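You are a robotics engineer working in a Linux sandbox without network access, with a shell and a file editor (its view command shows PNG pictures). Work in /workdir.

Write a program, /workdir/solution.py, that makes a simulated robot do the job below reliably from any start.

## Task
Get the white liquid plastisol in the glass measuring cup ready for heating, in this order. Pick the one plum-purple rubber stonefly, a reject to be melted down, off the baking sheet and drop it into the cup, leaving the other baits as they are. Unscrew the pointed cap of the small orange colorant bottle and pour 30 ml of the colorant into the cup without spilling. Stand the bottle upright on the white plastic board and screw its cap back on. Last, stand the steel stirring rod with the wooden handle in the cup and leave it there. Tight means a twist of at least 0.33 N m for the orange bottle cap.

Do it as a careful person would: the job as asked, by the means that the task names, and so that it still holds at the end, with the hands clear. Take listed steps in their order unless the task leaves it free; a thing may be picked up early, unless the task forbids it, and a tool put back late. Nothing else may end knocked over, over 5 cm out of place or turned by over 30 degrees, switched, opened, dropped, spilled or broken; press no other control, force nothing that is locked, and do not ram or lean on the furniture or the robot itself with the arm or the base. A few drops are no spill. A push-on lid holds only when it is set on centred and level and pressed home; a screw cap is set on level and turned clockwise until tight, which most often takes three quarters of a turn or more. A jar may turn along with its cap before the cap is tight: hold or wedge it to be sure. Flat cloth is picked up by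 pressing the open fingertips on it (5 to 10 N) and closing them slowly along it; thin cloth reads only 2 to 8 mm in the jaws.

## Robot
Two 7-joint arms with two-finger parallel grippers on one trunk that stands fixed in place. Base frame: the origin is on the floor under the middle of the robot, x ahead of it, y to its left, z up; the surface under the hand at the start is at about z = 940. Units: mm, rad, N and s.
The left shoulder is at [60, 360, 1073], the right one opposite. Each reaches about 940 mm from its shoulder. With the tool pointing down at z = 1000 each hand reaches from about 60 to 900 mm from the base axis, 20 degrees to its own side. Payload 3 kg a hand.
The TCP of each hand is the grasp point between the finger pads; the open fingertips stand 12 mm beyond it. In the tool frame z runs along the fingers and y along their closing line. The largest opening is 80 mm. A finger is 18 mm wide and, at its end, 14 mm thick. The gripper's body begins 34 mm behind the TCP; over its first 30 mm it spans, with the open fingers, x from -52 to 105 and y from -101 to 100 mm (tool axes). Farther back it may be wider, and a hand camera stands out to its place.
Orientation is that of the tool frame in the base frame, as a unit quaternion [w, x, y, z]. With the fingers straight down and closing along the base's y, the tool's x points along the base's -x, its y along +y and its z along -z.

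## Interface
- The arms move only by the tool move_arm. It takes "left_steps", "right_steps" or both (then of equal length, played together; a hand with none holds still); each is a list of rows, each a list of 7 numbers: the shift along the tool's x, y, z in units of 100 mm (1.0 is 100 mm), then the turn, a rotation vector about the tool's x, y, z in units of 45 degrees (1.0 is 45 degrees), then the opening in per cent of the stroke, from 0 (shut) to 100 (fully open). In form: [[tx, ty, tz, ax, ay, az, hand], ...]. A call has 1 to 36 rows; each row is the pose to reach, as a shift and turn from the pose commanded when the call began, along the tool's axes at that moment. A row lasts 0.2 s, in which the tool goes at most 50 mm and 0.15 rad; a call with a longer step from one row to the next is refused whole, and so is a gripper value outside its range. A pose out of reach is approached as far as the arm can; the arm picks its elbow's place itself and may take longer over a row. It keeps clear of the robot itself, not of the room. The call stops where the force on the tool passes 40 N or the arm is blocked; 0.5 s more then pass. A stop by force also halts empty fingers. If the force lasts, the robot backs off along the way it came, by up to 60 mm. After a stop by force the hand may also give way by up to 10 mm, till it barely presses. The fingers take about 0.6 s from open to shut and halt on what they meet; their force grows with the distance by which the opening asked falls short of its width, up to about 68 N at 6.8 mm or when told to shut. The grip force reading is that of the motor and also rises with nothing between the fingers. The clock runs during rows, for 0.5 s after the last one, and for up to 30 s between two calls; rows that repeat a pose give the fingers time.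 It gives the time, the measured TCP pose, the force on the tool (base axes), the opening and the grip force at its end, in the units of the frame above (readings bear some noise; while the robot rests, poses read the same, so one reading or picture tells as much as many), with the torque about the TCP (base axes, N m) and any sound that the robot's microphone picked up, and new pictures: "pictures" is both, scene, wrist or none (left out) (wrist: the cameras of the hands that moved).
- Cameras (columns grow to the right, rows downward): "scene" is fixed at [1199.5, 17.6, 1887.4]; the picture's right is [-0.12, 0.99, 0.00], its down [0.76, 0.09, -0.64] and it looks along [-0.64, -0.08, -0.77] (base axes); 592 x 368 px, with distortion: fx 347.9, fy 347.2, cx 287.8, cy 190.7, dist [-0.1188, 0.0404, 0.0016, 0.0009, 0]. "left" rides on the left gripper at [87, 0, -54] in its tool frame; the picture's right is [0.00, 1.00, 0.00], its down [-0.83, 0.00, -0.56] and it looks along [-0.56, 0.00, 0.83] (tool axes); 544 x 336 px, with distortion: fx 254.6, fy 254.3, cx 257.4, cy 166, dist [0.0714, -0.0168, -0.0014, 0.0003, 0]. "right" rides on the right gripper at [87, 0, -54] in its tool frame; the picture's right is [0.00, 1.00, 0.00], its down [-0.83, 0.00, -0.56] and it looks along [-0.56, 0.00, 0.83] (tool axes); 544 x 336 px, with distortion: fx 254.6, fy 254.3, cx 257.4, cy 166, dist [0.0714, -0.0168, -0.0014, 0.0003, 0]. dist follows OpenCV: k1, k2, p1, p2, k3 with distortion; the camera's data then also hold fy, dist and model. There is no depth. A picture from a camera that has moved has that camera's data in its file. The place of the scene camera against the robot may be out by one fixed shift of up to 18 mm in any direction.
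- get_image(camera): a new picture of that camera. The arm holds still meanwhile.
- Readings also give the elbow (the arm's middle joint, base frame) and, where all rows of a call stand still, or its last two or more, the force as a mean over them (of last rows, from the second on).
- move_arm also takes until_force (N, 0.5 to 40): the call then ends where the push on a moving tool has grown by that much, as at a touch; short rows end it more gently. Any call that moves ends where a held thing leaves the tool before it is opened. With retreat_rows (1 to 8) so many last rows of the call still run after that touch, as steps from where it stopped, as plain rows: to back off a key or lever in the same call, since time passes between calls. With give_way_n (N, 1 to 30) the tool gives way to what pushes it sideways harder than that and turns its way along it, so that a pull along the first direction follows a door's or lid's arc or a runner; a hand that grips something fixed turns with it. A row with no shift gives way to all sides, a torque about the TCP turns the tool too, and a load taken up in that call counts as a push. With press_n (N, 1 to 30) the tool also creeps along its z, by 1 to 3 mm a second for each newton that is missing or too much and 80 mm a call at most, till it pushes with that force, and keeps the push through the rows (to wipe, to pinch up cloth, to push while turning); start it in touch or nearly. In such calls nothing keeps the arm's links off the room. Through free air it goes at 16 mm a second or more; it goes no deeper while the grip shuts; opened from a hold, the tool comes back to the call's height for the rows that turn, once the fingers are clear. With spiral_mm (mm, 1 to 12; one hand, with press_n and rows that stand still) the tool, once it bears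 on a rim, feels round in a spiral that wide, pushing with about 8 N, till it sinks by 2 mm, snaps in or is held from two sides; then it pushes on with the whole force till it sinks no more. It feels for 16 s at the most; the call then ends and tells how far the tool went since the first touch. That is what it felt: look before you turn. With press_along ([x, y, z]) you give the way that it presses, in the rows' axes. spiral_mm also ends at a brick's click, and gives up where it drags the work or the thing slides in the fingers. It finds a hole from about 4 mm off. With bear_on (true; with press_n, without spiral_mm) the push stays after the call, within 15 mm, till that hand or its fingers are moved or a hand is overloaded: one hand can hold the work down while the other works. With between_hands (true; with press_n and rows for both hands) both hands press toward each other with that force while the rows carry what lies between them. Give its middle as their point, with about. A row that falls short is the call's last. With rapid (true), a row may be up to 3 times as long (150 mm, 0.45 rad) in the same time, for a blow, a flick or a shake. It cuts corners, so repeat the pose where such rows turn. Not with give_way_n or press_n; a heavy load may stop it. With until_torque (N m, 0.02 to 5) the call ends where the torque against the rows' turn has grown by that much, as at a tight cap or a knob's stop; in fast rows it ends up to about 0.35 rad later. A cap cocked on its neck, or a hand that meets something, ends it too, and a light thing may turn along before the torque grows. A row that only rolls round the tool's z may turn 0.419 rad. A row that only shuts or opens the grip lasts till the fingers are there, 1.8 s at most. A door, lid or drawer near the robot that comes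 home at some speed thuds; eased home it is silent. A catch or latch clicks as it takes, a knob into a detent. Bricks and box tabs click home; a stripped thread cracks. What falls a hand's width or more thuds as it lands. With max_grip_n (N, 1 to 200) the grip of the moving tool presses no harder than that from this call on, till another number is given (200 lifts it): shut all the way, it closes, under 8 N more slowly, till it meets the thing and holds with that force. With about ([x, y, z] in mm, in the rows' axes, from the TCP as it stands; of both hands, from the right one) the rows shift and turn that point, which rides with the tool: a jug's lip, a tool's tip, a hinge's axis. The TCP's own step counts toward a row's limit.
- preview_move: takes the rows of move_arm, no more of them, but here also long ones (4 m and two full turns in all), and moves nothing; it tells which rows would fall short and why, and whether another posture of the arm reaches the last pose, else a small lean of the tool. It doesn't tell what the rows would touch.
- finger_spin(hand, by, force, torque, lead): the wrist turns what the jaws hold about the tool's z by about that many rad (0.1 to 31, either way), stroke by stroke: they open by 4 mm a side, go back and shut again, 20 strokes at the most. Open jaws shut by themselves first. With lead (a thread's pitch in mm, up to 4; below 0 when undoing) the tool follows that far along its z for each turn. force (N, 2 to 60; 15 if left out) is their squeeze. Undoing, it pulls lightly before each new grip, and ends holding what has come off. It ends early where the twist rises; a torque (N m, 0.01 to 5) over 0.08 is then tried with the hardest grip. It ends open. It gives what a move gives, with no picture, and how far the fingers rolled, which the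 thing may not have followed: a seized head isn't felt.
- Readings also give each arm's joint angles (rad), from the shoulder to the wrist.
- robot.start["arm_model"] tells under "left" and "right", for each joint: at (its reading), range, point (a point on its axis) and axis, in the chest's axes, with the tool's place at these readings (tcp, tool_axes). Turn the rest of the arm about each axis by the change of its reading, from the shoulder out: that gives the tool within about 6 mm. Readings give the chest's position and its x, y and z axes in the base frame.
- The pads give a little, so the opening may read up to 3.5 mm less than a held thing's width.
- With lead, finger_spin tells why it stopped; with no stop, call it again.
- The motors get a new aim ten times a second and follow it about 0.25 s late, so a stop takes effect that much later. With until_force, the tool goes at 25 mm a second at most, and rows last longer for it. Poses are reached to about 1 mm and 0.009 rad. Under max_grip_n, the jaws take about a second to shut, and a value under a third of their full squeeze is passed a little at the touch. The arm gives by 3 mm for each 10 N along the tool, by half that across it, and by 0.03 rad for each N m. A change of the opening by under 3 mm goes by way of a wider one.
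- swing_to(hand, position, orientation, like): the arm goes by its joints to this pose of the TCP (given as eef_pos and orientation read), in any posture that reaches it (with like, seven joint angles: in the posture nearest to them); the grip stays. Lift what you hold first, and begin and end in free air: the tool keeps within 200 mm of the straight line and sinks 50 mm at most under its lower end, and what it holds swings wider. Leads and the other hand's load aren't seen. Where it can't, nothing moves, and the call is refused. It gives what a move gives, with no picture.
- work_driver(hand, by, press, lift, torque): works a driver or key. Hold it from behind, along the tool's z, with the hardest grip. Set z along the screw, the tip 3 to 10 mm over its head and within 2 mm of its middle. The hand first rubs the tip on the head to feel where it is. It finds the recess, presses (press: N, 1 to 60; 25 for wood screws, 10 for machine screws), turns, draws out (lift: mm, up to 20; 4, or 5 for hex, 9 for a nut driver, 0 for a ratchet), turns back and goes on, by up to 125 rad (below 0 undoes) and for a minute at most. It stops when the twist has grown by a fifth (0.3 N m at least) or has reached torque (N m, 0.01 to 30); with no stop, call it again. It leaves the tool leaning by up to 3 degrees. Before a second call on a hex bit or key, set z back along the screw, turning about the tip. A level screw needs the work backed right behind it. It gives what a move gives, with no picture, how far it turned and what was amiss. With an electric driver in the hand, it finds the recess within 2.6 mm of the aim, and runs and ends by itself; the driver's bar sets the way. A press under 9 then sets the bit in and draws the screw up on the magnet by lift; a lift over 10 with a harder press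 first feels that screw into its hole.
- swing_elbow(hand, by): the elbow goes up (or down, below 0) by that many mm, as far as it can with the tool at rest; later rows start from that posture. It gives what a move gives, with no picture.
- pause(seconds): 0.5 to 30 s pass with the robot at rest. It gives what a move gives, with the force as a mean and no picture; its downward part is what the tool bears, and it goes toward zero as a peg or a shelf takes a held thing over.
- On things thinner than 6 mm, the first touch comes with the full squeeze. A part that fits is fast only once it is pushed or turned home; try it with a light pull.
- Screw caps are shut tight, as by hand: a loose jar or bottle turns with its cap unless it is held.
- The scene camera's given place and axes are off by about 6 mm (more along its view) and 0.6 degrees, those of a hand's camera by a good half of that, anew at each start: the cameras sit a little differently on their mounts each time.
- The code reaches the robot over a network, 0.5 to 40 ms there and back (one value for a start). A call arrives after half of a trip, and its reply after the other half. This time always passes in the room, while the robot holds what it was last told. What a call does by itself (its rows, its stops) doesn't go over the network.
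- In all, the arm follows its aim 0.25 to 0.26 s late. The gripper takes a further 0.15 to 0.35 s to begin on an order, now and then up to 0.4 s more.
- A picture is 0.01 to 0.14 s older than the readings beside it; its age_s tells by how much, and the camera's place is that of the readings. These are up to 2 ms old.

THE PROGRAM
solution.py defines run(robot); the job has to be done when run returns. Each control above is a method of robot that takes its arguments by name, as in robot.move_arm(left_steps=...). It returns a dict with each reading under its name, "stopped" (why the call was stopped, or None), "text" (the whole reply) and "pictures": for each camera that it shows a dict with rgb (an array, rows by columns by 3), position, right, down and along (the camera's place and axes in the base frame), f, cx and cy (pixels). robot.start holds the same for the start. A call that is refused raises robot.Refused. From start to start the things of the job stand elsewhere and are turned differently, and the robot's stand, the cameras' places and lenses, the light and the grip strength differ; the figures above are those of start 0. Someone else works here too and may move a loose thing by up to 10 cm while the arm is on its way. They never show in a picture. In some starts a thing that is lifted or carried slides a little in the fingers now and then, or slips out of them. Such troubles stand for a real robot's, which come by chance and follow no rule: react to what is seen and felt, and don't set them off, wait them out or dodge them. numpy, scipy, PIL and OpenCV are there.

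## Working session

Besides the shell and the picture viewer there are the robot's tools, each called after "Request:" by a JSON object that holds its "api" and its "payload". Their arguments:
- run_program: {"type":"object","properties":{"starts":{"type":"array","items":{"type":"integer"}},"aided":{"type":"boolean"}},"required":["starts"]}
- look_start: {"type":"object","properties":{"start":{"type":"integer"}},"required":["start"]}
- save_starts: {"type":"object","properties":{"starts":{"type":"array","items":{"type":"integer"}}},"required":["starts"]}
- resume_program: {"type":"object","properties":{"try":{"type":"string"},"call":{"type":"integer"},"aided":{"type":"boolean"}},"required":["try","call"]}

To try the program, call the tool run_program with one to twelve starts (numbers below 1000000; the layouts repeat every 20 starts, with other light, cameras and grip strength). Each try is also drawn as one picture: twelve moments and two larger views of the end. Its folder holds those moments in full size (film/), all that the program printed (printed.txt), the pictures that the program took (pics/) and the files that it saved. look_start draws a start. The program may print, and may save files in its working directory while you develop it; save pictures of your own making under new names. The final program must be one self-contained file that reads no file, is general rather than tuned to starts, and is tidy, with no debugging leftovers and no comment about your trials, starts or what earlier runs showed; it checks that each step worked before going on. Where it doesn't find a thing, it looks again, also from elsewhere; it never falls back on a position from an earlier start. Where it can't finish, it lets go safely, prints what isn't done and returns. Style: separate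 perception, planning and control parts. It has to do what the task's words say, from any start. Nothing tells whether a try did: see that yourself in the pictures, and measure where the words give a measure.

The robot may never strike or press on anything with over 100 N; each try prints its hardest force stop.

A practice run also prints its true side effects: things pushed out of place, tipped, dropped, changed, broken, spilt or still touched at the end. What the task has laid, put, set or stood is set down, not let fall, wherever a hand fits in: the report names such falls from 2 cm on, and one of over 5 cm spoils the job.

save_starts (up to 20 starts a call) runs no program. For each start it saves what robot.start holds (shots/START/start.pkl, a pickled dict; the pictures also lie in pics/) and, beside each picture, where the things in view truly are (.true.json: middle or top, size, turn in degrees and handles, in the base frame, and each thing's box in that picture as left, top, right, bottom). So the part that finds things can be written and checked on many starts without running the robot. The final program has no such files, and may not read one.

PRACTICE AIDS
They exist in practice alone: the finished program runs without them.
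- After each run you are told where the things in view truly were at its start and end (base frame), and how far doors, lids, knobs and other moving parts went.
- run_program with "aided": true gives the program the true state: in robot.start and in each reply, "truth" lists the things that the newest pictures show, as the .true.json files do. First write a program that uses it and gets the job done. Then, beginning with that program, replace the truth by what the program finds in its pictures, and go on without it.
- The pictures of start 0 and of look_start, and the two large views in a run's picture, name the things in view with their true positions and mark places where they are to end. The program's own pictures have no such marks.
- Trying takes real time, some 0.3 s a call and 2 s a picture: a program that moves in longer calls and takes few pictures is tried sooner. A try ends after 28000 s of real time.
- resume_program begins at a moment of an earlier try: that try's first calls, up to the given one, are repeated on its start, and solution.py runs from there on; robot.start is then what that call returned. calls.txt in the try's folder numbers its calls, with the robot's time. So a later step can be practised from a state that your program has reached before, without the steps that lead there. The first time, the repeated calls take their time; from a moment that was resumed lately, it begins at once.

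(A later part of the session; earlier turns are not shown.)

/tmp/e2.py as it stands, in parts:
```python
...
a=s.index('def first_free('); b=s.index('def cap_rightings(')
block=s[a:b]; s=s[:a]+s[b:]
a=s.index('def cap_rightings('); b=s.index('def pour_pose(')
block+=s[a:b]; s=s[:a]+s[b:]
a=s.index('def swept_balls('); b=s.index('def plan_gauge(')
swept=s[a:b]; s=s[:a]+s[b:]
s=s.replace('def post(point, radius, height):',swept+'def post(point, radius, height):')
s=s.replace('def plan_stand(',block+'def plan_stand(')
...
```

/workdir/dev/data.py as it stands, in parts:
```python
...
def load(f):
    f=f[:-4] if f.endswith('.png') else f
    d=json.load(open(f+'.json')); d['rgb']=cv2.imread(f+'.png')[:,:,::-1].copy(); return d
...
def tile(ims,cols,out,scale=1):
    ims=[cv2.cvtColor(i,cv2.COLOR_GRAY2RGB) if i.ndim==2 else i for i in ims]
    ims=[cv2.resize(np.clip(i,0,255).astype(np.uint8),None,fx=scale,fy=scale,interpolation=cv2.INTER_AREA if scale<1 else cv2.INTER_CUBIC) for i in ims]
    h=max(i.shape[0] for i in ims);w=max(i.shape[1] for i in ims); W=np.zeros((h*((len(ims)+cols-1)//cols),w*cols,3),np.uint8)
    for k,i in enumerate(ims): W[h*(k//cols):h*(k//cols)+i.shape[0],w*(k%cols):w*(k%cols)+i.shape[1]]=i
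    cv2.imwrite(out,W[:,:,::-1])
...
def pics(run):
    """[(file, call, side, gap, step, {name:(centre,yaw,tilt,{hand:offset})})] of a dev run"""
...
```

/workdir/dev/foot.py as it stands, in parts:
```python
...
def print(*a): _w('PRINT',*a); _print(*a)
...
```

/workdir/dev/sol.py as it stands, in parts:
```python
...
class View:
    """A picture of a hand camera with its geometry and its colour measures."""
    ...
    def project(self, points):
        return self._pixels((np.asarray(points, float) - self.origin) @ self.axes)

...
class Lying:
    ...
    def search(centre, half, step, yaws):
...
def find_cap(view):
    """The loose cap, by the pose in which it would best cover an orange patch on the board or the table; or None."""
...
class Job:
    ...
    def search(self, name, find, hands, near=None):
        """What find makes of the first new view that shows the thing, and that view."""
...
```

Request:
{"api": "run_program", "payload": {"starts": [228,238,221,226,234,236,237,231], "aided": true}}

```text
start 228: the program ran to its end; ended at 399 s after 200 calls; force stops 0; side effects: none; picture: runs/041_start228/film.png
truly, at the start (base frame, mm): plum stonefly middle [704.0, 218.0, 947.0], turned 37.0 degrees; measuring cup middle [419.0, -43.0, 998.0], turned 144.0 degrees; orange colorant bottle middle [522.0, 28.0, 1003.0], turned 8.0 degrees; white board top [742.0, -262.0, 950.0], turned -45.0 degrees; stirring rod middle [327.0, 93.0, 948.0], turned -109.0 degrees; orange bottle cap middle [522.0, 28.0, 1080.0], turned 8.0 degrees
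truly, at the end (base frame, mm): measuring cup middle [419.0, -43.0, 998.0], turned 144.0 degrees; orange colorant bottle middle [700.0, -261.0, 1014.0], turned 23.0 degrees; white board top [743.0, -262.0, 950.0], turned -45.0 degrees; stirring rod middle [380.0, -56.0, 1035.0], turned 48.0 degrees; black stonefly middle [640.0, 356.0, 947.0], turned 10.0 degrees; black stonefly middle [659.0, 393.0, 947.0], turned 5.0 degrees; brown stonefly middle [701.0, 359.0, 947.0], turned 125.0 degrees; brown stonefly middle [725.0, 324.0, 947.0], turned 105.0 degrees
truly, parts that move: hook drawer slides from 0 (shut) to 300 (open) mm: 0 at the start, 0 to 0 on the way, 0 at the end; tool drawer slides from 0 (shut) to 300 (open) mm: 0 at the start, 0 to 0 on the way, 0 at the end
The level in the cup has risen by 19.9 ml in all.
The level in the cup has risen by 29.8 ml in all.
Done.

start 238: the program ran to its end; ended at 519 s after 251 calls; force stops 0; side effects: none; picture: runs/041_start238/film.png
truly, at the start (base frame, mm): plum stonefly middle [739.0, 183.0, 947.0], turned 37.0 degrees; measuring cup middle [482.0, 10.0, 998.0], turned -38.0 degrees; orange colorant bottle middle [563.0, -104.0, 1003.0], turned 141.0 degrees; white board top [778.0, -297.0, 950.0], turned -45.0 degrees; stirring rod middle [374.0, 105.0, 948.0], turned 45.0 degrees; orange bottle cap middle [563.0, -104.0, 1080.0], turned 141.0 degrees; tub lid middle [738.0, 55.0, 999.0], turned -45.0 degrees; plastisol puck middle [738.0, 55.0, 967.0], turned -45.0 degrees; bait tub middle [738.0, 55.0, 974.0], turned -45.0 degrees
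truly, at the end (base frame, mm): measuring cup middle [482.0, 10.0, 998.0], turned -38.0 degrees; orange colorant bottle middle [688.0, -297.0, 1014.0], turned 152.0 degrees; white board top [778.0, -297.0, 950.0], turned -45.0 degrees; stirring rod middle [479.0, -31.0, 1035.0], turned 54.0 degrees; black stonefly middle [675.0, 321.0, 947.0], turned 10.0 degrees; orange bottle cap middle [688.0, -297.0, 1091.0], turned -173.0 degrees
truly, parts that move: hook drawer slides from 0 (shut) to 300 (open) mm: 0 at the start, 0 to 0 on the way, 0 at the end; tool drawer slides from 0 (shut) to 300 (open) mm: 0 at the start, 0 to 0 on the way, 0 at the end
The level in the cup has risen by 19.8 ml in all.
The level in the cup has risen by 29.3 ml in all.
Done.

start 221: the program ran to its end; ended at 493 s after 250 calls; force stops 0; side effects: none; picture: runs/041_start221/film.png
truly, at the start (base frame, mm): plum stonefly middle [704.0, 218.0, 947.0], turned 37.0 degrees; measuring cup middle [424.0, -29.0, 998.0], turned 36.0 degrees; orange colorant bottle middle [469.0, -141.0, 1003.0], turned -59.0 degrees; white board top [743.0, -261.0, 950.0], turned -45.0 degrees; stirring rod middle [374.0, 94.0, 948.0], turned -146.0 degrees; orange bottle cap middle [469.0, -141.0, 1080.0], turned -59.0 degrees; tub lid middle [703.0, 91.0, 999.0], turned -45.0 degrees; plastisol puck middle [703.0, 91.0, 967.0], turned -45.0 degrees; bait tub middle [703.0, 91.0, 974.0], turned -45.0 degrees; baking sheet middle [752.0, 195.0, 952.0], turned -43.0 degrees; black stonefly middle [640.0, 357.0, 947.0], turned 10.0 degrees; brown stonefly middle [725.0, 324.0, 947.0], turned 105.0 degrees; brown stonefly middle [701.0, 359.0, 947.0], turned 125.0 degrees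; amber grub middle [771.0, 81.0, 949.0]; black stonefly middle [659.0, 393.0, 947.0], turned 5.0 degrees; lime stonefly middle [815.0, 240.0, 948.0]
truly, at the end (base frame, mm): measuring cup middle [424.0, -29.0, 998.0], turned 36.0 degrees; orange colorant bottle middle [696.0, -262.0, 1014.0], turned -47.0 degrees; white board top [743.0, -261.0, 950.0], turned -45.0 degrees; stirring rod middle [416.0, -41.0, 1035.0], turned 47.0 degrees; brown stonefly middle [701.0, 359.0, 947.0], turned 125.0 degrees; brown stonefly middle [725.0, 324.0, 947.0], turned 105.0 degrees
truly, parts that move: hook drawer slides from 0 (shut) to 300 (open) mm: 0 at the start, 0 to 0 on the way, 0 at the end; tool drawer slides from 0 (shut) to 300 (open) mm: 0 at the start, 0 to 0 on the way, 0 at the end
The level in the cup has risen by 21.4 ml in all.
The level in the cup has risen by 31.6 ml in all.
Done.

start 226: the program ran to its end; ended at 529 s after 259 calls; force stops 0; side effects: none; picture: runs/041_start226/film.png
truly, at the start (base frame, mm): plum stonefly middle [704.0, 218.0, 947.0], turned 37.0 degrees; measuring cup middle [406.0, 34.0, 998.0], turned -154.0 degrees; orange colorant bottle middle [556.0, -117.0, 1003.0], turned -140.0 degrees; white board top [742.0, -262.0, 950.0], turned -45.0 degrees; stirring rod middle [314.0, 139.0, 948.0], turned 48.0 degrees; orange bottle cap middle [556.0, -117.0, 1080.0], turned -140.0 degrees; tub lid middle [703.0, 90.0, 999.0], turned -45.0 degrees; plastisol puck middle [703.0, 90.0, 967.0], turned -45.0 degrees; bait tub middle [703.0, 90.0, 974.0], turned -45.0 degrees; baking sheet middle [752.0, 195.0, 952.0], turned -43.0 degrees; black stonefly middle [640.0, 356.0, 947.0],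 turned 10.0 degrees; amber grub middle [771.0, 81.0, 949.0]; brown stonefly middle [725.0, 324.0, 947.0], turned 105.0 degrees; brown stonefly middle [701.0, 359.0, 947.0], turned 125.0 degrees; black stonefly middle [659.0, 393.0, 947.0], turned 5.0 degrees; olive grub middle [796.0, 95.0, 949.0], turned -43.0 degrees
truly, at the end (base frame, mm): measuring cup middle [406.0, 34.0, 998.0], turned -154.0 degrees; orange colorant bottle middle [657.0, -222.0, 1014.0], turned -119.0 degrees; white board top [743.0, -262.0, 950.0], turned -45.0 degrees; stirring rod middle [365.0, 0.0, 1035.0], turned 48.0 degrees
truly, parts that move: hook drawer slides from 0 (shut) to 300 (open) mm: 0 at the start, 0 to 0 on the way, 0 at the end; tool drawer slides from 0 (shut) to 300 (open) mm: 0 at the start, 0 to 0 on the way, 0 at the end
The level in the cup has risen by 19.5 ml in all.
The level in the cup has risen by 31.2 ml in all.
Done.

start 234: the program ran to its end; ended at 500 s after 261 calls; force stops 0; side effects: none; picture: runs/041_start234/film.png
truly, at the start (base frame, mm): plum stonefly middle [704.0, 289.0, 947.0], turned 37.0 degrees; measuring cup middle [435.0, 144.0, 998.0], turned 125.0 degrees; orange colorant bottle middle [506.0, -76.0, 1003.0], turned 147.0 degrees; white board top [742.0, -191.0, 950.0], turned -45.0 degrees; stirring rod middle [339.0, 211.0, 948.0], turned 45.0 degrees; orange bottle cap middle [506.0, -76.0, 1080.0], turned 147.0 degrees; tub lid middle [703.0, 161.0, 999.0], turned -45.0 degrees
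truly, at the end (base frame, mm): measuring cup middle [435.0, 144.0, 998.0], turned 125.0 degrees; orange colorant bottle middle [674.0, -169.0, 1014.0], turned 163.0 degrees; white board top [743.0, -191.0, 950.0], turned -45.0 degrees; stirring rod middle [411.0, 129.0, 1035.0], turned 67.0 degrees; black stonefly middle [640.0, 427.0, 947.0], turned 10.0 degrees; black stonefly middle [659.0, 463.0, 947.0], turned 5.0 degrees; brown stonefly middle [701.0, 430.0, 947.0], turned 125.0 degrees; tub lid middle [703.0, 161.0, 999.0], turned -45.0 degrees; brown stonefly middle [725.0, 394.0, 947.0], turned 105.0 degrees; bait tub middle [703.0, 161.0, 974.0], turned -45.0 degrees
truly, parts that move: tool drawer slides from 0 (shut) to 300 (open) mm: 0 at the start, 0 to 0 on the way, 0 at the end; hook drawer slides from 0 (shut) to 300 (open) mm: 0 at the start, 0 to 0 on the way, 0 at the end
Trying again: the right hand ended 0 mm short (stopped in row 7 (right hand): the held thing left the tool; the commanded pose is now the measured one).
The level in the cup has risen by 24.3 ml in all.
The level in the cup has risen by 31.7 ml in all.
Done.

start 236: the program ran to its end; ended at 436 s after 219 calls; force stops 0; side effects: none; picture: runs/041_start236/film.png
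truly, at the start (base frame, mm): plum stonefly middle [704.0, 218.0, 947.0], turned 37.0 degrees; measuring cup middle [432.0, 41.0, 998.0], turned -121.0 degrees; orange colorant bottle middle [548.0, -40.0, 1003.0], turned 8.0 degrees; white board top [743.0, -261.0, 950.0], turned -45.0 degrees; stirring rod middle [338.0, 141.0, 948.0], turned 45.0 degrees; orange bottle cap middle [548.0, -40.0, 1080.0], turned 8.0 degrees; plastic board middle [743.0, -261.0, 945.0], turned -45.0 degrees
truly, at the end (base frame, mm): measuring cup middle [432.0, 41.0, 998.0], turned -121.0 degrees; orange colorant bottle middle [744.0, -164.0, 1014.0], turned 44.0 degrees; white board top [743.0, -261.0, 950.0], turned -45.0 degrees; stirring rod middle [390.0, 13.0, 1035.0], turned 17.0 degrees; black stonefly middle [640.0, 357.0, 947.0], turned 10.0 degrees; black stonefly middle [659.0, 393.0, 947.0], turned 5.0 degrees
truly, parts that move: hook drawer slides from 0 (shut) to 300 (open) mm: 0 at the start, 0 to 0 on the way, 0 at the end; tool drawer slides from 0 (shut) to 300 (open) mm: 0 at the start, 0 to 0 on the way, 0 at the end
The level in the cup has risen by 19.1 ml in all.
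The level in the cup has risen by 30.2 ml in all.
Done.

start 237: the program ran to its end; ended at 305 s after 161 calls; force stops 0; side effects: none; picture: runs/041_start237/film.png
truly, at the start (base frame, mm): plum stonefly middle [704.0, 218.0, 947.0], turned 37.0 degrees; measuring cup middle [415.0, -13.0, 998.0], turned -78.0 degrees; orange colorant bottle middle [589.0, 26.0, 1003.0], turned -53.0 degrees; white board top [742.0, -262.0, 950.0], turned -45.0 degrees; stirring rod middle [339.0, 141.0, 948.0], turned 45.0 degrees; orange bottle cap middle [589.0, 26.0, 1080.0], turned -53.0 degrees; tub lid middle [703.0, 90.0, 999.0], turned -45.0 degrees; black stonefly middle [640.0, 356.0, 947.0], turned 10.0 degrees; plastisol puck middle [703.0, 90.0, 967.0], turned -45.0 degrees; bait tub middle [703.0, 90.0, 974.0], turned -45.0 degrees; plastic board middle [742.0, -262.0, 945.0], turned -45.0 degrees; black stonefly middle [659.0, 393.0, 947.0], turned 5.0 degrees; brown stonefly middle [701.0, 359.0, 947.0], turned 125.0 degrees; brown stonefly middle [725.0, 324.0, 947.0], turned 105.0 degrees; baking sheet middle [752.0, 195.0, 952.0], turned -43.0 degrees
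truly, at the end (base frame, mm): measuring cup middle [415.0, -13.0, 998.0], turned -78.0 degrees; orange colorant bottle middle [700.0, -262.0, 1014.0], turned -48.0 degrees; white board top [743.0, -262.0, 950.0], turned -45.0 degrees; stirring rod middle [339.0, 141.0, 948.0], turned 45.0 degrees; orange bottle cap middle [813.0, -329.0, 973.0], turned -44.0 degrees; plastic board middle [743.0, -262.0, 945.0], turned -45.0 degrees; olive grub middle [839.0, 32.0, 949.0], turned -43.0 degrees; black stonefly middle [640.0, 356.0, 947.0], turned 10.0 degrees; olive grub middle [853.0, 45.0, 949.0], turned -44.0 degrees; black stonefly middle [659.0, 393.0, 947.0], turned 5.0 degrees; olive grub middle [868.0, 58.0, 949.0], turned -43.0 degrees; brown stonefly middle [701.0, 359.0, 947.0], turned 125.0 degrees; olive grub middle [881.0, 73.0, 949.0], turned -45.0 degrees; amber grub middle [771.0, 81.0, 949.0]; brown stonefly middle [726.0, 324.0, 947.0], turned 105.0 degrees; olive grub middle [894.0, 88.0, 949.0], turned -32.0 degrees
truly, parts that move: hook drawer slides from 0 (shut) to 300 (open) mm: 0 at the start, 0 to 0 on the way, 0 at the end; tool drawer slides from 0 (shut) to 300 (open) mm: 0 at the start, 0 to 0 on the way, 0 at the end
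The level in the cup has risen by 20.4 ml in all.
The level in the cup has risen by 29.4 ml in all.
While letting go: the right hand ended 154 mm short (out of reach).
While letting go: the right hand ended 40 mm short (out of reach).
While letting go: the right hand ended 142 mm short (out of reach).
Not done: standing the bottle on the board; screwing the cap on; standing the rod in the cup. Reason: the right hand ended 47 mm short (out of reach).

start 231: the program ran to its end; ended at 574 s after 284 calls; force stops 0; side effects: none; picture: runs/041_start231/film.png
truly, at the start (base frame, mm): plum stonefly middle [704.0, 218.0, 947.0], turned 37.0 degrees; measuring cup middle [416.0, 110.0, 998.0], turned -142.0 degrees; orange colorant bottle middle [380.0, -40.0, 1003.0], turned 120.0 degrees; white board top [742.0, -262.0, 950.0], turned -45.0 degrees; stirring rod middle [388.0, 251.0, 948.0], turned 39.0 degrees; orange bottle cap middle [380.0, -40.0, 1080.0], turned 120.0 degrees; tub lid middle [703.0, 90.0, 999.0], turned -45.0 degrees
truly, at the end (base frame, mm): measuring cup middle [416.0, 110.0, 998.0], turned -142.0 degrees; orange colorant bottle middle [660.0, -215.0, 1014.0], turned 138.0 degrees; white board top [742.0, -262.0, 950.0], turned -45.0 degrees; stirring rod middle [388.0, 66.0, 1035.0], turned 72.0 degrees; black stonefly middle [640.0, 356.0, 947.0], turned 10.0 degrees; black stonefly middle [659.0, 393.0, 947.0], turned 5.0 degrees; brown stonefly middle [701.0, 359.0, 947.0], turned 125.0 degrees; brown stonefly middle [725.0, 324.0, 947.0], turned 105.0 degrees
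truly, parts that move: hook drawer slides from 0 (shut) to 300 (open) mm: 0 at the start, 0 to 0 on the way, 0 at the end; tool drawer slides from 0 (shut) to 300 (open) mm: 0 at the start, 0 to 0 on the way, 0 at the end
The level in the cup has risen by 22.4 ml in all.
The level in the cup has risen by 33.7 ml in all.
Done.
```

```bash
cd /workdir; cat > dev/capl.py <<'E'
import sys,re
on=False
for l in open(f'/workdir/runs/{sys.argv[1]}/log.txt'):
    if sys.argv[2] in l: on=True
    if len(sys.argv)>3 and on and sys.argv[3] in l: break
    if not on or 'first_free' in l or 'changed by as much' in l: continue
    if ' pic ' in l:
        l=l.split('gap')[0]+' | '.join(e for e in l.strip().split(' | ') if re.search(r'\bcap \[',e) or (len(sys.argv)>4 and 'bottle [' in e))+'\n'
    print(re.sub(r'np.float64|array|\s+(?=\s)','',re.sub(r'(\.\d)\d+',r'\1',l))[:190].rstrip())
E
for s in 221 226 231; do echo == $s; python3 dev/capl.py 041_start$s INJECTED "feel left"; done; echo == 237;  python3 dev/capl.py 041_start237 find_standing
```

```text
== 221
[145 274s 611] INJECTED lie0
[147 275s 614] pic right cap [ 755 -272 973] y151 t0
[147 275s 615] find_cap Cap(point=([ 755.2, -271.5, 951. ]), side=None)
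[150 278s 622] pic right cap [ 755 -272 973] y151 t0 r[ 1. -0.5 50.6]
[150 278s 622] find_cap Cap(point=([ 754.8, -272.6, 951. ]), side=None)
[153 285s 632] feel right True [ 755.6 -272.3 963.2] to end [ 0.7 0.3 13.2 ] F [0.6 0.8 1. ]
[155 290s 639] grip right (0.0, 8.0) 23.3
[156 291s 642] grip right (0.0,) 23.1
[160 301s 667] feel right True [ 813. -329.4 963.8] to end [0.7 0.1 5.8 ] F [ 0.1 -0.7 1. ]
[162 303s 672] grip right (0.0, 4.0) 23.8
[163 304s 674] grip right (29.8,) 29.6
[164 305s 677] grip right (43.1,) 42.7
[167 309s 686] pic right cap [ 813 -329 973] y146 t0
[167 309s 687] find_cap Cap(point=([ 813.5, -330.1, 951. ]), side=None)
[171 317s 706] pic left cap [ 813 -329 973] y146 t0
[171 317s 707] find_in_fingers [([-55.4, -0.5, 1.4]), ([ 1. , -0. , -0.0]), 0.6]
== 226
[135 272s 581] INJECTED lie1
[137 273s 584] pic right cap [ 760 -246 973] y-162 t0
[137 273s 585] find_cap Cap(point=([ 759.3, -245.4, 951. ]), side=None)
[140 278s 594] pic right cap [ 760 -246 973] y-162 t0 r[ 0.1 -0.7 51.6]
[140 278s 594] find_cap Cap(point=([ 759.7, -245.3, 951. ]), side=None)
[143 284s 605] feel right True [ 759.2 -244.7 963.4] to end [-0.5 0.6 13.4 ] F [0. 0.2 0.8]
[145 288s 612] grip right (0.0, 8.0) 23.5
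[146 290s 615] grip right (0.0,) 22.9
[150 299s 638] feel right True [ 770.9 -286. 964.1] to end [0.3 0.1 6.1 ] F [-0.3 -0.3 0.3]
[152 301s 642] grip right (0.0, 4.0) 23.4
[153 303s 644] grip right (29.4,) 29.5
[154 304s 646] grip right (42.9,) 42.5
[157 307s 653] pic right cap [ 771 -287 973] y-165 t0
[157 307s 653] find_cap Cap(point=([ 771.6, -286.6, 951. ]), side=None)
[161 315s 670] pic left cap [ 771 -287 973] y-165 t0
[161 315s 671] find_in_fingers [([-56.5, -0.1, 1.2]), ([ 1. , 0. , -0.0]), 0.5]
== 231
[143 292s 581] INJECTED liewood
[145 295s 586] pic right cap [539 -55 962] y138 t0
[145 295s 586] find_cap None
[147 296s 589] pic right cap [539 -55 962] y138 t0
[147 296s 589] find_cap None
[149 298s 592] pic right cap [539 -55 962] y138 t0
[149 298s 593] find_cap None
[151 300s 597] pic right cap [539 -55 962] y138 t0
[151 300s 597] find_cap None
[153 302s 601] pic right
[153 302s 602] find_cap None
[155 304s 605] pic right cap [539 -55 962] y138 t0
[155 304s 605] find_cap None
[158 309s 616] pic right cap [539 -55 962] y138 t0
[158 309s 617] find_cap Cap(point=([539.0, -52.8, 940. ]), side=None)
[162 317s 633] pic right cap [539 -55 962] y138 t0 r[ 1.7 2. 50.5]
[162 317s 633] find_cap Cap(point=([539.0, -55.1, 940. ]), side=None)
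[166 325s 647] feel right True [539.3 -54.8 952.4] to end [ 0.2 0.3 13.4 ] F [0.2 0. 0.4]
[168 329s 655] grip right (0.0, 8.0) 23.8
[169 330s 658] grip right (0.0,) 23.0
[173 342s 686] feel right True [ 770.6 -285.8 964.5] to end [ 0.1 -0.4 6.5 ] F [0.3 0. 0.1]
[175 344s 690] grip right (0.0, 4.0) 23.3
[176 345s 691] grip right (29.3,) 29.6
[177 346s 692] grip right (43.0,) 42.4
[180 350s 699] pic right cap [ 771 -286 973] y111 t0
[180 350s 699] find_cap Cap(point=([ 770.7, -285.4, 951. ]), side=None)
[184 358s 715] pic left cap [ 771 -286 973] y111 t0
[184 358s 715] find_in_fingers [([-57.6, 5.9, 8.6]), ([ 1. , 0. , -0.0]), 0.5]
== 237
[125 250s 550] find_standing_bottle [ 697.1 -262.4 949.2]
[128 256s 569] pic right cap [ 813 -328 973] y-42 t0 r[-1.2 1.9 53.4]
[128 256s 570] find_cap Cap(point=([ 812.4, -327.1, 951. ]), side=None)
[131 263s 589] feel right True [ 812.6 -327. 963.3] to end [ 0.1 0.1 13.3 ] F [ 0. -0.5 0.1]
[133 266s 599] grip right (0.0, 8.0) 23.5
[134 268s 602] grip right (0.0,) 22.9
[137 276s 627] feel right True [ 812.9 -328.6 964.2] to end [-0.0 -0.2 6.2 ] F [-0.1 -0.9 1.3]
[139 278s 632] grip right (0.0, 4.0) 23.4
[140 279s 636] grip right (29.4,) 29.6
[141 280s 638] grip right (42.9,) 42.6
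[146 287s 659] ! move_arm ['right hand out of reach, approached as far as the arm can: row 1 (row 1: the arm is stretched; short by 4.0 mm and 0.0 rad)']
[147 288s 661] grip right (0.0, 4.0) 0.0
[148 289s 665] grip right (6.0,) 6.2
[149 290s 669] grip right (48.0,) 47.6
[150 291s 671] ! move_arm ['right hand out of reach, approached as far as the arm can: row 1 (row 1: the arm is stretched; short by 23.0 mm and 0.0 rad)']
[150 291s 671] PRINT While letting go: the right hand ended 154 mm short (out of reach).
[152 293s 677] feel left True [ 698.8 -261.5 1006.9] to end [-0.4 0.4 6. ] F [-0.5 -0.2 0.3]
[154 295s 683] grip left (0.0, 4.0) 42.6
[155 296s 687] grip left (48.6,) 48.5
[156 297s 689] grip left (62.0,) 62.3
[158 300s 693] ! move_arm ['left hand out of reach, approached as far as the arm can: row 1 (row 1: the arm would meet the other arm; short by 8.0 mm and 0.0 rad)']
[160 304s 700] ! move_arm ['right hand out of reach, approached as far as the arm can: row 1 (row 1: the arm is stretched; short by 18.0 mm and 0.0 rad)']
[160 304s 700] PRINT While letting go: the right hand ended 40 mm short (out of reach).
[161 305s 701] ! move_arm ['right hand out of reach, approached as far as the arm can: row 1 (row 1: the arm is stretched; short by 18.0 mm and 0.0 rad)']
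[161 305s 701] PRINT While letting go: the right hand ended 142 mm short (out of reach).
[161 305s 701] PRINT Not done: standing the bottle on the board; screwing the cap on; standing the rod in the cup. Reason: the right hand ended 47 mm short (out of reach).
```

```bash
cd /workdir; grep -B2 -A4 "! .*held thing left" runs/041_start234/log.txt | cut -c1-250 | head -12; python3 dev/capl.py 041_start234 INJECTED "grip right"; python3 - <<'E'
import sys,glob; sys.path.insert(0,'dev')
import data,numpy as np,cv2
from sol import *
ims=[]
for run,lo,hi in (('041_start231',144,163),('041_start234',150,185)):
  for f,n,side,gap,step,T in data.pics(run):
    if lo<n<hi and 'cap' in T and side=='right' and T['cap'][0][2]<965:
        j=data.load(f); v=View(j,gap,np.zeros(6)); p=v.project(T['cap'][0]); print(n,p.round(),find_cap(v) is not None)
        c=lambda im:cv2.resize(cv2.getRectSubPix(im,(70,70),tuple(map(float,p))),(140,140),interpolation=cv2.INTER_NEAREST)
        ims+=[c(j['rgb']),c(np.clip(v.redness*400,0,255).astype(np.uint8)),c(v.fingers.astype(np.uint8)*255)]
data.tile(ims,9,'/tmp/a.png')
E
```

```text
[65 102s 149]   feel right False [ 505.9  -76.9 1070.1] to end [ 0.34  0.12 -0.9 ] F [ 0.6 -0.3  0. ]
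[66 104s 152]   grip right (0.0,) 23.0
[67 106s 155]   ! move_arm ['stopped in row 7 (right hand): the held thing left the tool; the commanded pose is now the measured one']
[67 106s 155] PRINT Trying again: the right hand ended 0 mm short (stopped in row 7 (right hand): the held thing left the tool; the commanded pose is now the measured one).
[70 113s 165]   pic right gap 48.3 fly [419 153 950] y61 t0 | cup [435 144 998] y125 t0 | bottle [ 504  -70 1003] y143 t0 | board [ 742 -191  950] y-45 t0 | rod [339 211 948] y45 t0 | cap [ 504  -70 1080] y143 t0 r[ 0.1 -7.  46. ]
[70 113s 165]   find_bottle [502.5  -71.51 940.  ]
[73 120s 177]   pic right gap 48.3 fly [419 153 950] y61 t0 | cup [435 144 998] y125 t0 | bottle [ 504  -70 1003] y143 t0 | board [ 742 -191  950] y-45 t0 | rod [339 211 948] y45 t0 | cap [ 504  -70 1080] y143 t0 r[-1.8  1.4 46.9]
[155 285s 646] INJECTED wood
[157 287s 650] pic right cap [563 -8 962] y-12 t0
[157 287s 651] find_cap None
[159 289s 654] pic right cap [563 -8 962] y-12 t0
[159 289s 655] find_cap Cap(point=([562.3, -7.7, 940. ]), side=None)
[162 293s 663] pic right cap [563 -8 962] y-12 t0 r[-0.7 -0.1 50.6]
[162 293s 664] find_cap Cap(point=([561.8, -8.3, 940. ]), side=None)
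[167 302s 680] feel right True [562.1 -7.4 952.5] to end [ 0.2 0.9 13.5 ] F [-0.5 0.3 -0.3]
145 [265. 375.] False
147 [264. 321.] False
149 [289. 290.] True
151 [263. 344.] False
155 [225. 320.] False
158 [337. 199.] True
162 [262. 186.] True
157 [230. 368.] False
159 [235. 313.] True
162 [256. 191.] True
```

View /tmp/a.png

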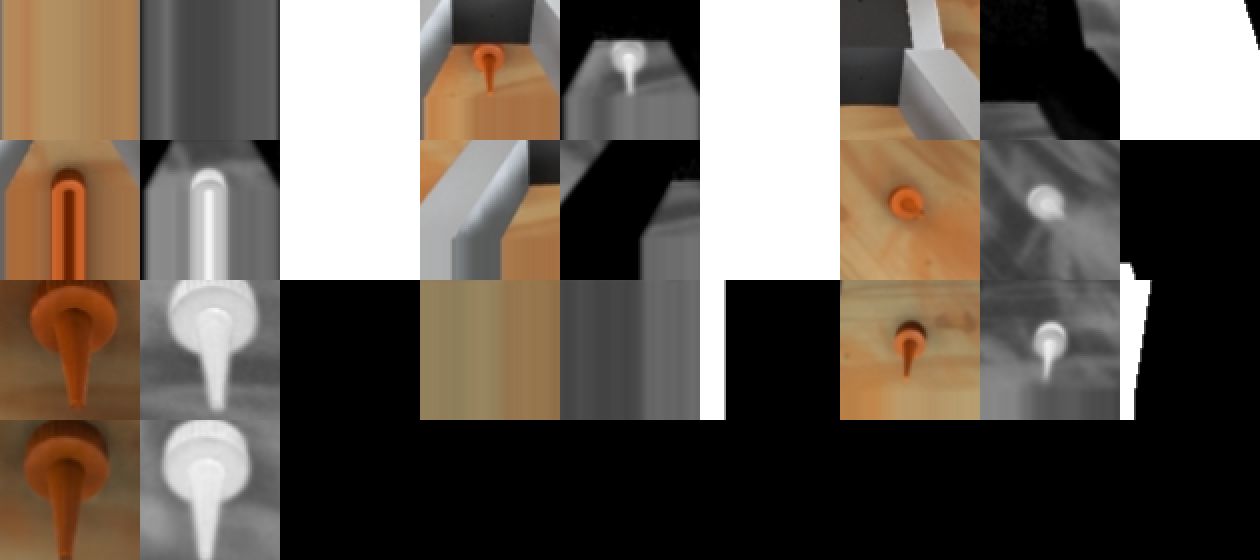

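```bash
cd /workdir; ls; wc -l src/*.py; cat src/p0_head.py; cat src/p3_hand.py
```

```text
dev
dump.py
pics
runs
shots
solution.py
src
src_v21
src_v25
src_v28
src_v34
src_v39
start0
   60 src/p0_head.py
  552 src/p1_see.py
  397 src/p2_plan.py
  212 src/p3_hand.py
  675 src/p4_job.py
 1896 total
"""Get the plastisol in the measuring cup ready for heating.

The plum stonefly is dropped into the cup, 30 ml of colorant are poured in, the bottle is stood
on the board and capped, and the stirring rod is stood in the cup. Units: mm, rad, N and s.
"""
from dataclasses import dataclass
from itertools import combinations, product

import cv2
import numpy as np
from scipy import ndimage
from scipy.optimize import least_squares
from scipy.spatial.transform import Rotation

# Sizes of the things; heights are given above what they stand on.
TABLE_Z = 940.0
CUP_HEIGHT, CUP_RIM_RADIUS, CUP_FLOOR, CUP_TAPER = 116.0, 53.0, 4.0, 0.13
LIQUID_HEIGHT, LIQUID_RADIUS, ML_PER_MM = 37.0, 41.5, 5.6
TUB_HEIGHT, TUB_RADIUS = 65.0, 57.0
BOARD_HEIGHT, BOARD_WIDTH, BOARD_LENGTH = 11.0, 225.0, 300.0
SHEET_RIM, FLY_HEIGHT = 25.0, 8.0
ROD_STEEL, ROD_HANDLE, ROD_STEEL_WIDTH, ROD_HANDLE_WIDTH, ROD_AXIS_HEIGHT = 150.0, 72.0, 11.5, 18.0, 8.0
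BOTTLE_RADIUS, MOUTH_HEIGHT, MOUTH_RADIUS, CAP_RADIUS, BOTTLE_HEIGHT = 22.0, 126.0, 9.2, 11.8, 161.0
BODY_OUTLINE = [(20.5, 0), (22, 3), (22, 96), (21.2, 99), (17.6, 103.5), (10.9, 111), (9.2, 113.2), (12.3, 113.6),
                (12.3, 114.7), (9.2, 115.1)]
NECK_OUTLINE = [(MOUTH_RADIUS, MOUTH_HEIGHT)]
CAP_OUTLINE = [(CAP_RADIUS, 118.5), (CAP_RADIUS, 128.3), (11, 129), (5, 129), (1.3, BOTTLE_HEIGHT)]
CAP_SLOPE = 0.31        # how steeply the axis of the cap points down when it lies on its side

CAMERA_IN_TOOL = np.array([87.0, 0.0, -54.0])
CAMERA_AXES_IN_TOOL = np.array([[0.0, -0.83, -0.56], [1.0, 0.0, 0.0], [0.0, -0.56, 0.83]])
UP = np.array([0.0, 0.0, 1.0])
deg = np.radians


def heading(angle):
    return np.array([np.cos(angle), np.sin(angle), 0.0])


def bearing(vector):
    return float(np.arctan2(vector[1], vector[0]))


def wrap(angle):
    return (angle + np.pi) % (2 * np.pi) - np.pi


def at_height(point, z):
    return np.array([point[0], point[1], z], float)


def apart(a, b):
    """Distance of two points as seen from above."""
    return float(np.hypot(a[0] - b[0], a[1] - b[1]))


def turned(rotation_vector):
    return Rotation.from_rotvec(rotation_vector).as_matrix()


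# ========================================= Control ==========================================

ROW_TIME, ROW_SHIFT, ROW_TURN, MOST_ROWS = 0.2, 48.0, 0.145, 36
PARKING = {"left": (450.0, 360.0, TABLE_Z + 330), "right": (380.0, -560.0, TABLE_Z + 330)}


class Setback(Exception):
    """Something did not go as planned."""


class Rig:
    """The robot and its newest readings."""

    def __init__(self, robot):
        self.robot, self.reading = robot, dict(robot.start)

    def call(self, control, **arguments):
        try:
            reply = getattr(self.robot, control)(**arguments)
        except self.robot.Refused as refusal:
            raise Setback(f"{control} was refused: {refusal}") from refusal
        self.reading.update(reply)
        return reply


class Hand:
    """One arm with its gripper and its camera."""

    def __init__(self, rig, side):
        self.rig, self.side = rig, side
        self.model = ArmModel(rig.reading, side)
        self.mount_error, self.opening, self.near_yaw = np.zeros(6), WIDE_OPEN, 0.0
        self.rest = None        # the pose in which what the fingers hold can be set down

    def read(self, name):
        return np.array(self.rig.reading[f"{self.side}_{name}"], float)

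    @property
    def gap(self):
        return float(self.read("finger_gap"))

    @property
    def position(self):
        return self.read("eef_pos")

    @property
    def axes(self):
        return Rotation.from_quat(np.roll(self.read("orientation"), -1)).as_matrix()

    @property
    def pose(self):
        axes = self.axes
        yaw = self.near_yaw + wrap(bearing(axes[:, 1]) - np.pi / 2 - self.near_yaw)
        return Pose(self.position, yaw, float(np.arctan2(axes[2, 0], -axes[2, 2])))

    def holds(self, width):
        """Whether the fingers are shut on a thing of that width, for which their pads give a little."""
        return abs(self.gap - width + 0.8) < 2.8

    def miss(self, pose):
        """How far the hand is from the pose, counting a turn as the shift that it makes 60 mm from the TCP."""
        turn = Rotation.from_matrix(self.axes.T @ pose.axes).magnitude()
        return max(np.linalg.norm(self.position - pose.position), 60 * turn)

    def is_over(self, pose):
        """Whether the hand is nearly in that pose but for its height."""
        return self.miss(pose.at(self.position[2])) < 15

    def send(self, steps, **options):
        """One call with a row for each step, which is a shift and a turn in the tool's axes."""
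        rows = [np.r_[step[:3] / 100, step[3:] / deg(45), 100 * self.opening / WIDE_OPEN].tolist() for step in steps]
        return self.rig.call("move_arm", **{f"{self.side}_steps": rows}, **options)

    def play(self, path, **options):
        """Play the poses, one a row, as far as the arm follows. Returns why the robot stopped on the way, or None."""
        while path:
            position, axes, steps, self.near_yaw = self.position, self.axes, [], self.pose.yaw
            for pose in path:
                turn = Rotation.from_matrix(axes.T @ pose.axes).as_rotvec()
                if steps and np.linalg.norm(turn) > 2.0:
                    break
                steps.append(np.r_[(pose.position - position) @ axes, turn])
            parts = int(max(np.linalg.norm(steps[0][:3]) / ROW_SHIFT, np.linalg.norm(steps[0][3:]) / ROW_TURN)) + 1
            lead_in = [steps[0] * part / parts for part in range(1, parts)]
            steps = steps[:MOST_ROWS - len(lead_in)]
            reply = self.send(lead_in + steps, **options)
            self.near_yaw = self.pose.yaw
            if reply["stopped"] or self.miss(path[len(steps) - 1]) > 40:
                return reply["stopped"]
            path = path[len(steps):]
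        return None

    def line(self, poses, speed, turn_speed):
        path = [self.pose]
        for pose in poses:
            last = path[-1]
            time = max(np.linalg.norm(pose.position - last.position) / speed,
                       np.hypot(pose.yaw - last.yaw, pose.tilt - last.tilt) / turn_speed)
            count = int(time / ROW_TIME) + 1
            path += [last.towards(pose, (row + 1) / count) for row in range(count)]
        return path[1:] + path[-1:]

    def move(self, *poses, speed=210.0, turn_speed=0.6, slack=8.0):
        """Go through the poses on straight lines, ending within slack of the last."""
        stop = self.play(self.line(poses, speed, turn_speed))
        miss = self.miss(poses[-1])
        if stop or miss > slack:
            raise Setback(f"the {self.side} hand ended {miss:.0f} mm short ({stop or 'out of reach'})")

    def reach(self, *poses, **speeds):
        """Move, and then make up for the small miss that a long move leaves."""
        self.move(*poses, **speeds)
        for _ in range(3):
            if np.linalg.norm(self.position - poses[-1].position) > 0.7:
                self.move(poses[-1])

    def swing(self, pose, joints):
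        """Go by the joints to the pose, into the posture nearest to the given one."""
        orientation = np.roll(Rotation.from_matrix(pose.axes).as_quat(), 1)
        reply = self.rig.call("swing_to", hand=self.side, position=pose.position.tolist(),
                              orientation=orientation.tolist(), like=joints.tolist())
        self.near_yaw = pose.yaw
        if reply["stopped"]:
            raise Setback(f"the {self.side} arm was stopped ({reply['stopped']})")

    def feel(self, *poses, force=4.0, speed=20.0, turn_speed=0.2):
        """Go slowly through the poses till the hand touches something; returns whether it did."""
        stop = self.play(self.line(poses, speed, turn_speed), until_force=force)
        if stop and "force" not in stop:
            raise Setback(f"the {self.side} hand was stopped ({stop})")
        return bool(stop)

    def spiral(self, force, width):
        """Press along the fingers and feel round for a hole."""
        self.send(np.zeros((3, 6)), press_n=force, spiral_mm=width)

    def grip(self, opening, force=200.0):
        """Bring the fingers to the opening (0 shuts them on what is there); returns their gap."""
        self.opening = opening
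        self.send(np.zeros((1, 6)), max_grip_n=force)
        return self.gap

    def release(self, opening):
        """Ease the grip and then open it in two steps, so that the pads do not flick what they held."""
        self.grip(min(self.grip(0.0, 4.0) + 6, opening))
        if opening > self.opening + 3:
            self.grip(opening)

    def spin(self, by, force, torque):
        """Turn a cap along its thread; returns the robot's account of it and how far the fingers rolled."""
        reply = self.rig.call("finger_spin", hand=self.side, by=by, force=force, torque=torque, lead=np.copysign(3.0, by))
        self.near_yaw = self.model.outward(self.position) + self.model.mirror * self.read("joint angles")[6]
        return reply["text"], float(reply["fingers rolled"])

    def look(self):
        return View(self.rig.call("get_image", camera=self.side)["pictures"][self.side], self.gap, self.mount_error)

    def rise(self, z=TRAVEL_Z):
        if self.position[2] < z - 5:
            self.move(self.pose.at(z), speed=150.0, slack=30.0 + max(z - TRAVEL_Z, 0))

    def look_from(self, place, yaw, tilt):
        self.rise()
        self.move(camera_pose(place, yaw, tilt), slack=60.0)
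        return self.look()

    def look_down(self, place):
        return self.look_from(place, *plan_look_down(self.model, place, self.pose.yaw))

    def park(self):
        """Take the arm out of the other's way, with its elbow up."""
        rest = Pose(np.array(PARKING[self.side]), 0.0)
        if np.linalg.norm(self.position - rest.position) > 20:
            self.rise(TRAVEL_Z + 110)
            self.swing(rest, self.model.solve(rest))

    def hover(self, pose):
        """Go to a pose close over the table, by way of the travelling height unless the hand is nearly there."""
        if not self.is_over(pose):
            self.rise()
            self.move(pose.at(TRAVEL_Z), slack=40.0)
        self.move(pose, speed=150.0)

    def pinch(self, grip, force, sounding=0.0):
        """Lower the fingers to the grip, or to the surface within sounding under it, and shut them gently.

        Returns their gap, or None if they came down on something.
        """
        self.reach(grip.moved(30 * UP), speed=120.0)
        if self.feel(grip.moved(-sounding * UP), force=3.0, speed=10.0):
            if self.position[2] > grip.position[2] + 3:
                return None
            self.move(self.pose.moved(1.2 * UP))
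        self.rest = self.pose
        return self.grip(0.0, force)

    def set_down(self):
        """Put what the fingers hold on its resting place, and leave it there."""
        rest, self.rest = self.rest, None
        if rest is not None and self.gap > 1.5:
            if not self.is_over(rest):
                self.rise(np.clip(self.position[2] + 130, TRAVEL_Z, TRAVEL_Z + 145))
                high = rest.at(self.position[2])
                in_reach = self.model.reaches([high.moved(30 * UP)], self.read("joint angles"))
                self.move(high if in_reach else rest.at(TRAVEL_Z), speed=150.0, slack=40.0)
            self.move(rest.at(min(self.position[2], rest.position[2] + 70)), speed=120.0)
            if self.feel(rest.moved(-6 * UP), force=2.5, speed=20.0):
                self.move(self.pose.moved(1.0 * UP))
            self.release(min(self.gap + 20, WIDE_OPEN))
        self.rise()
```

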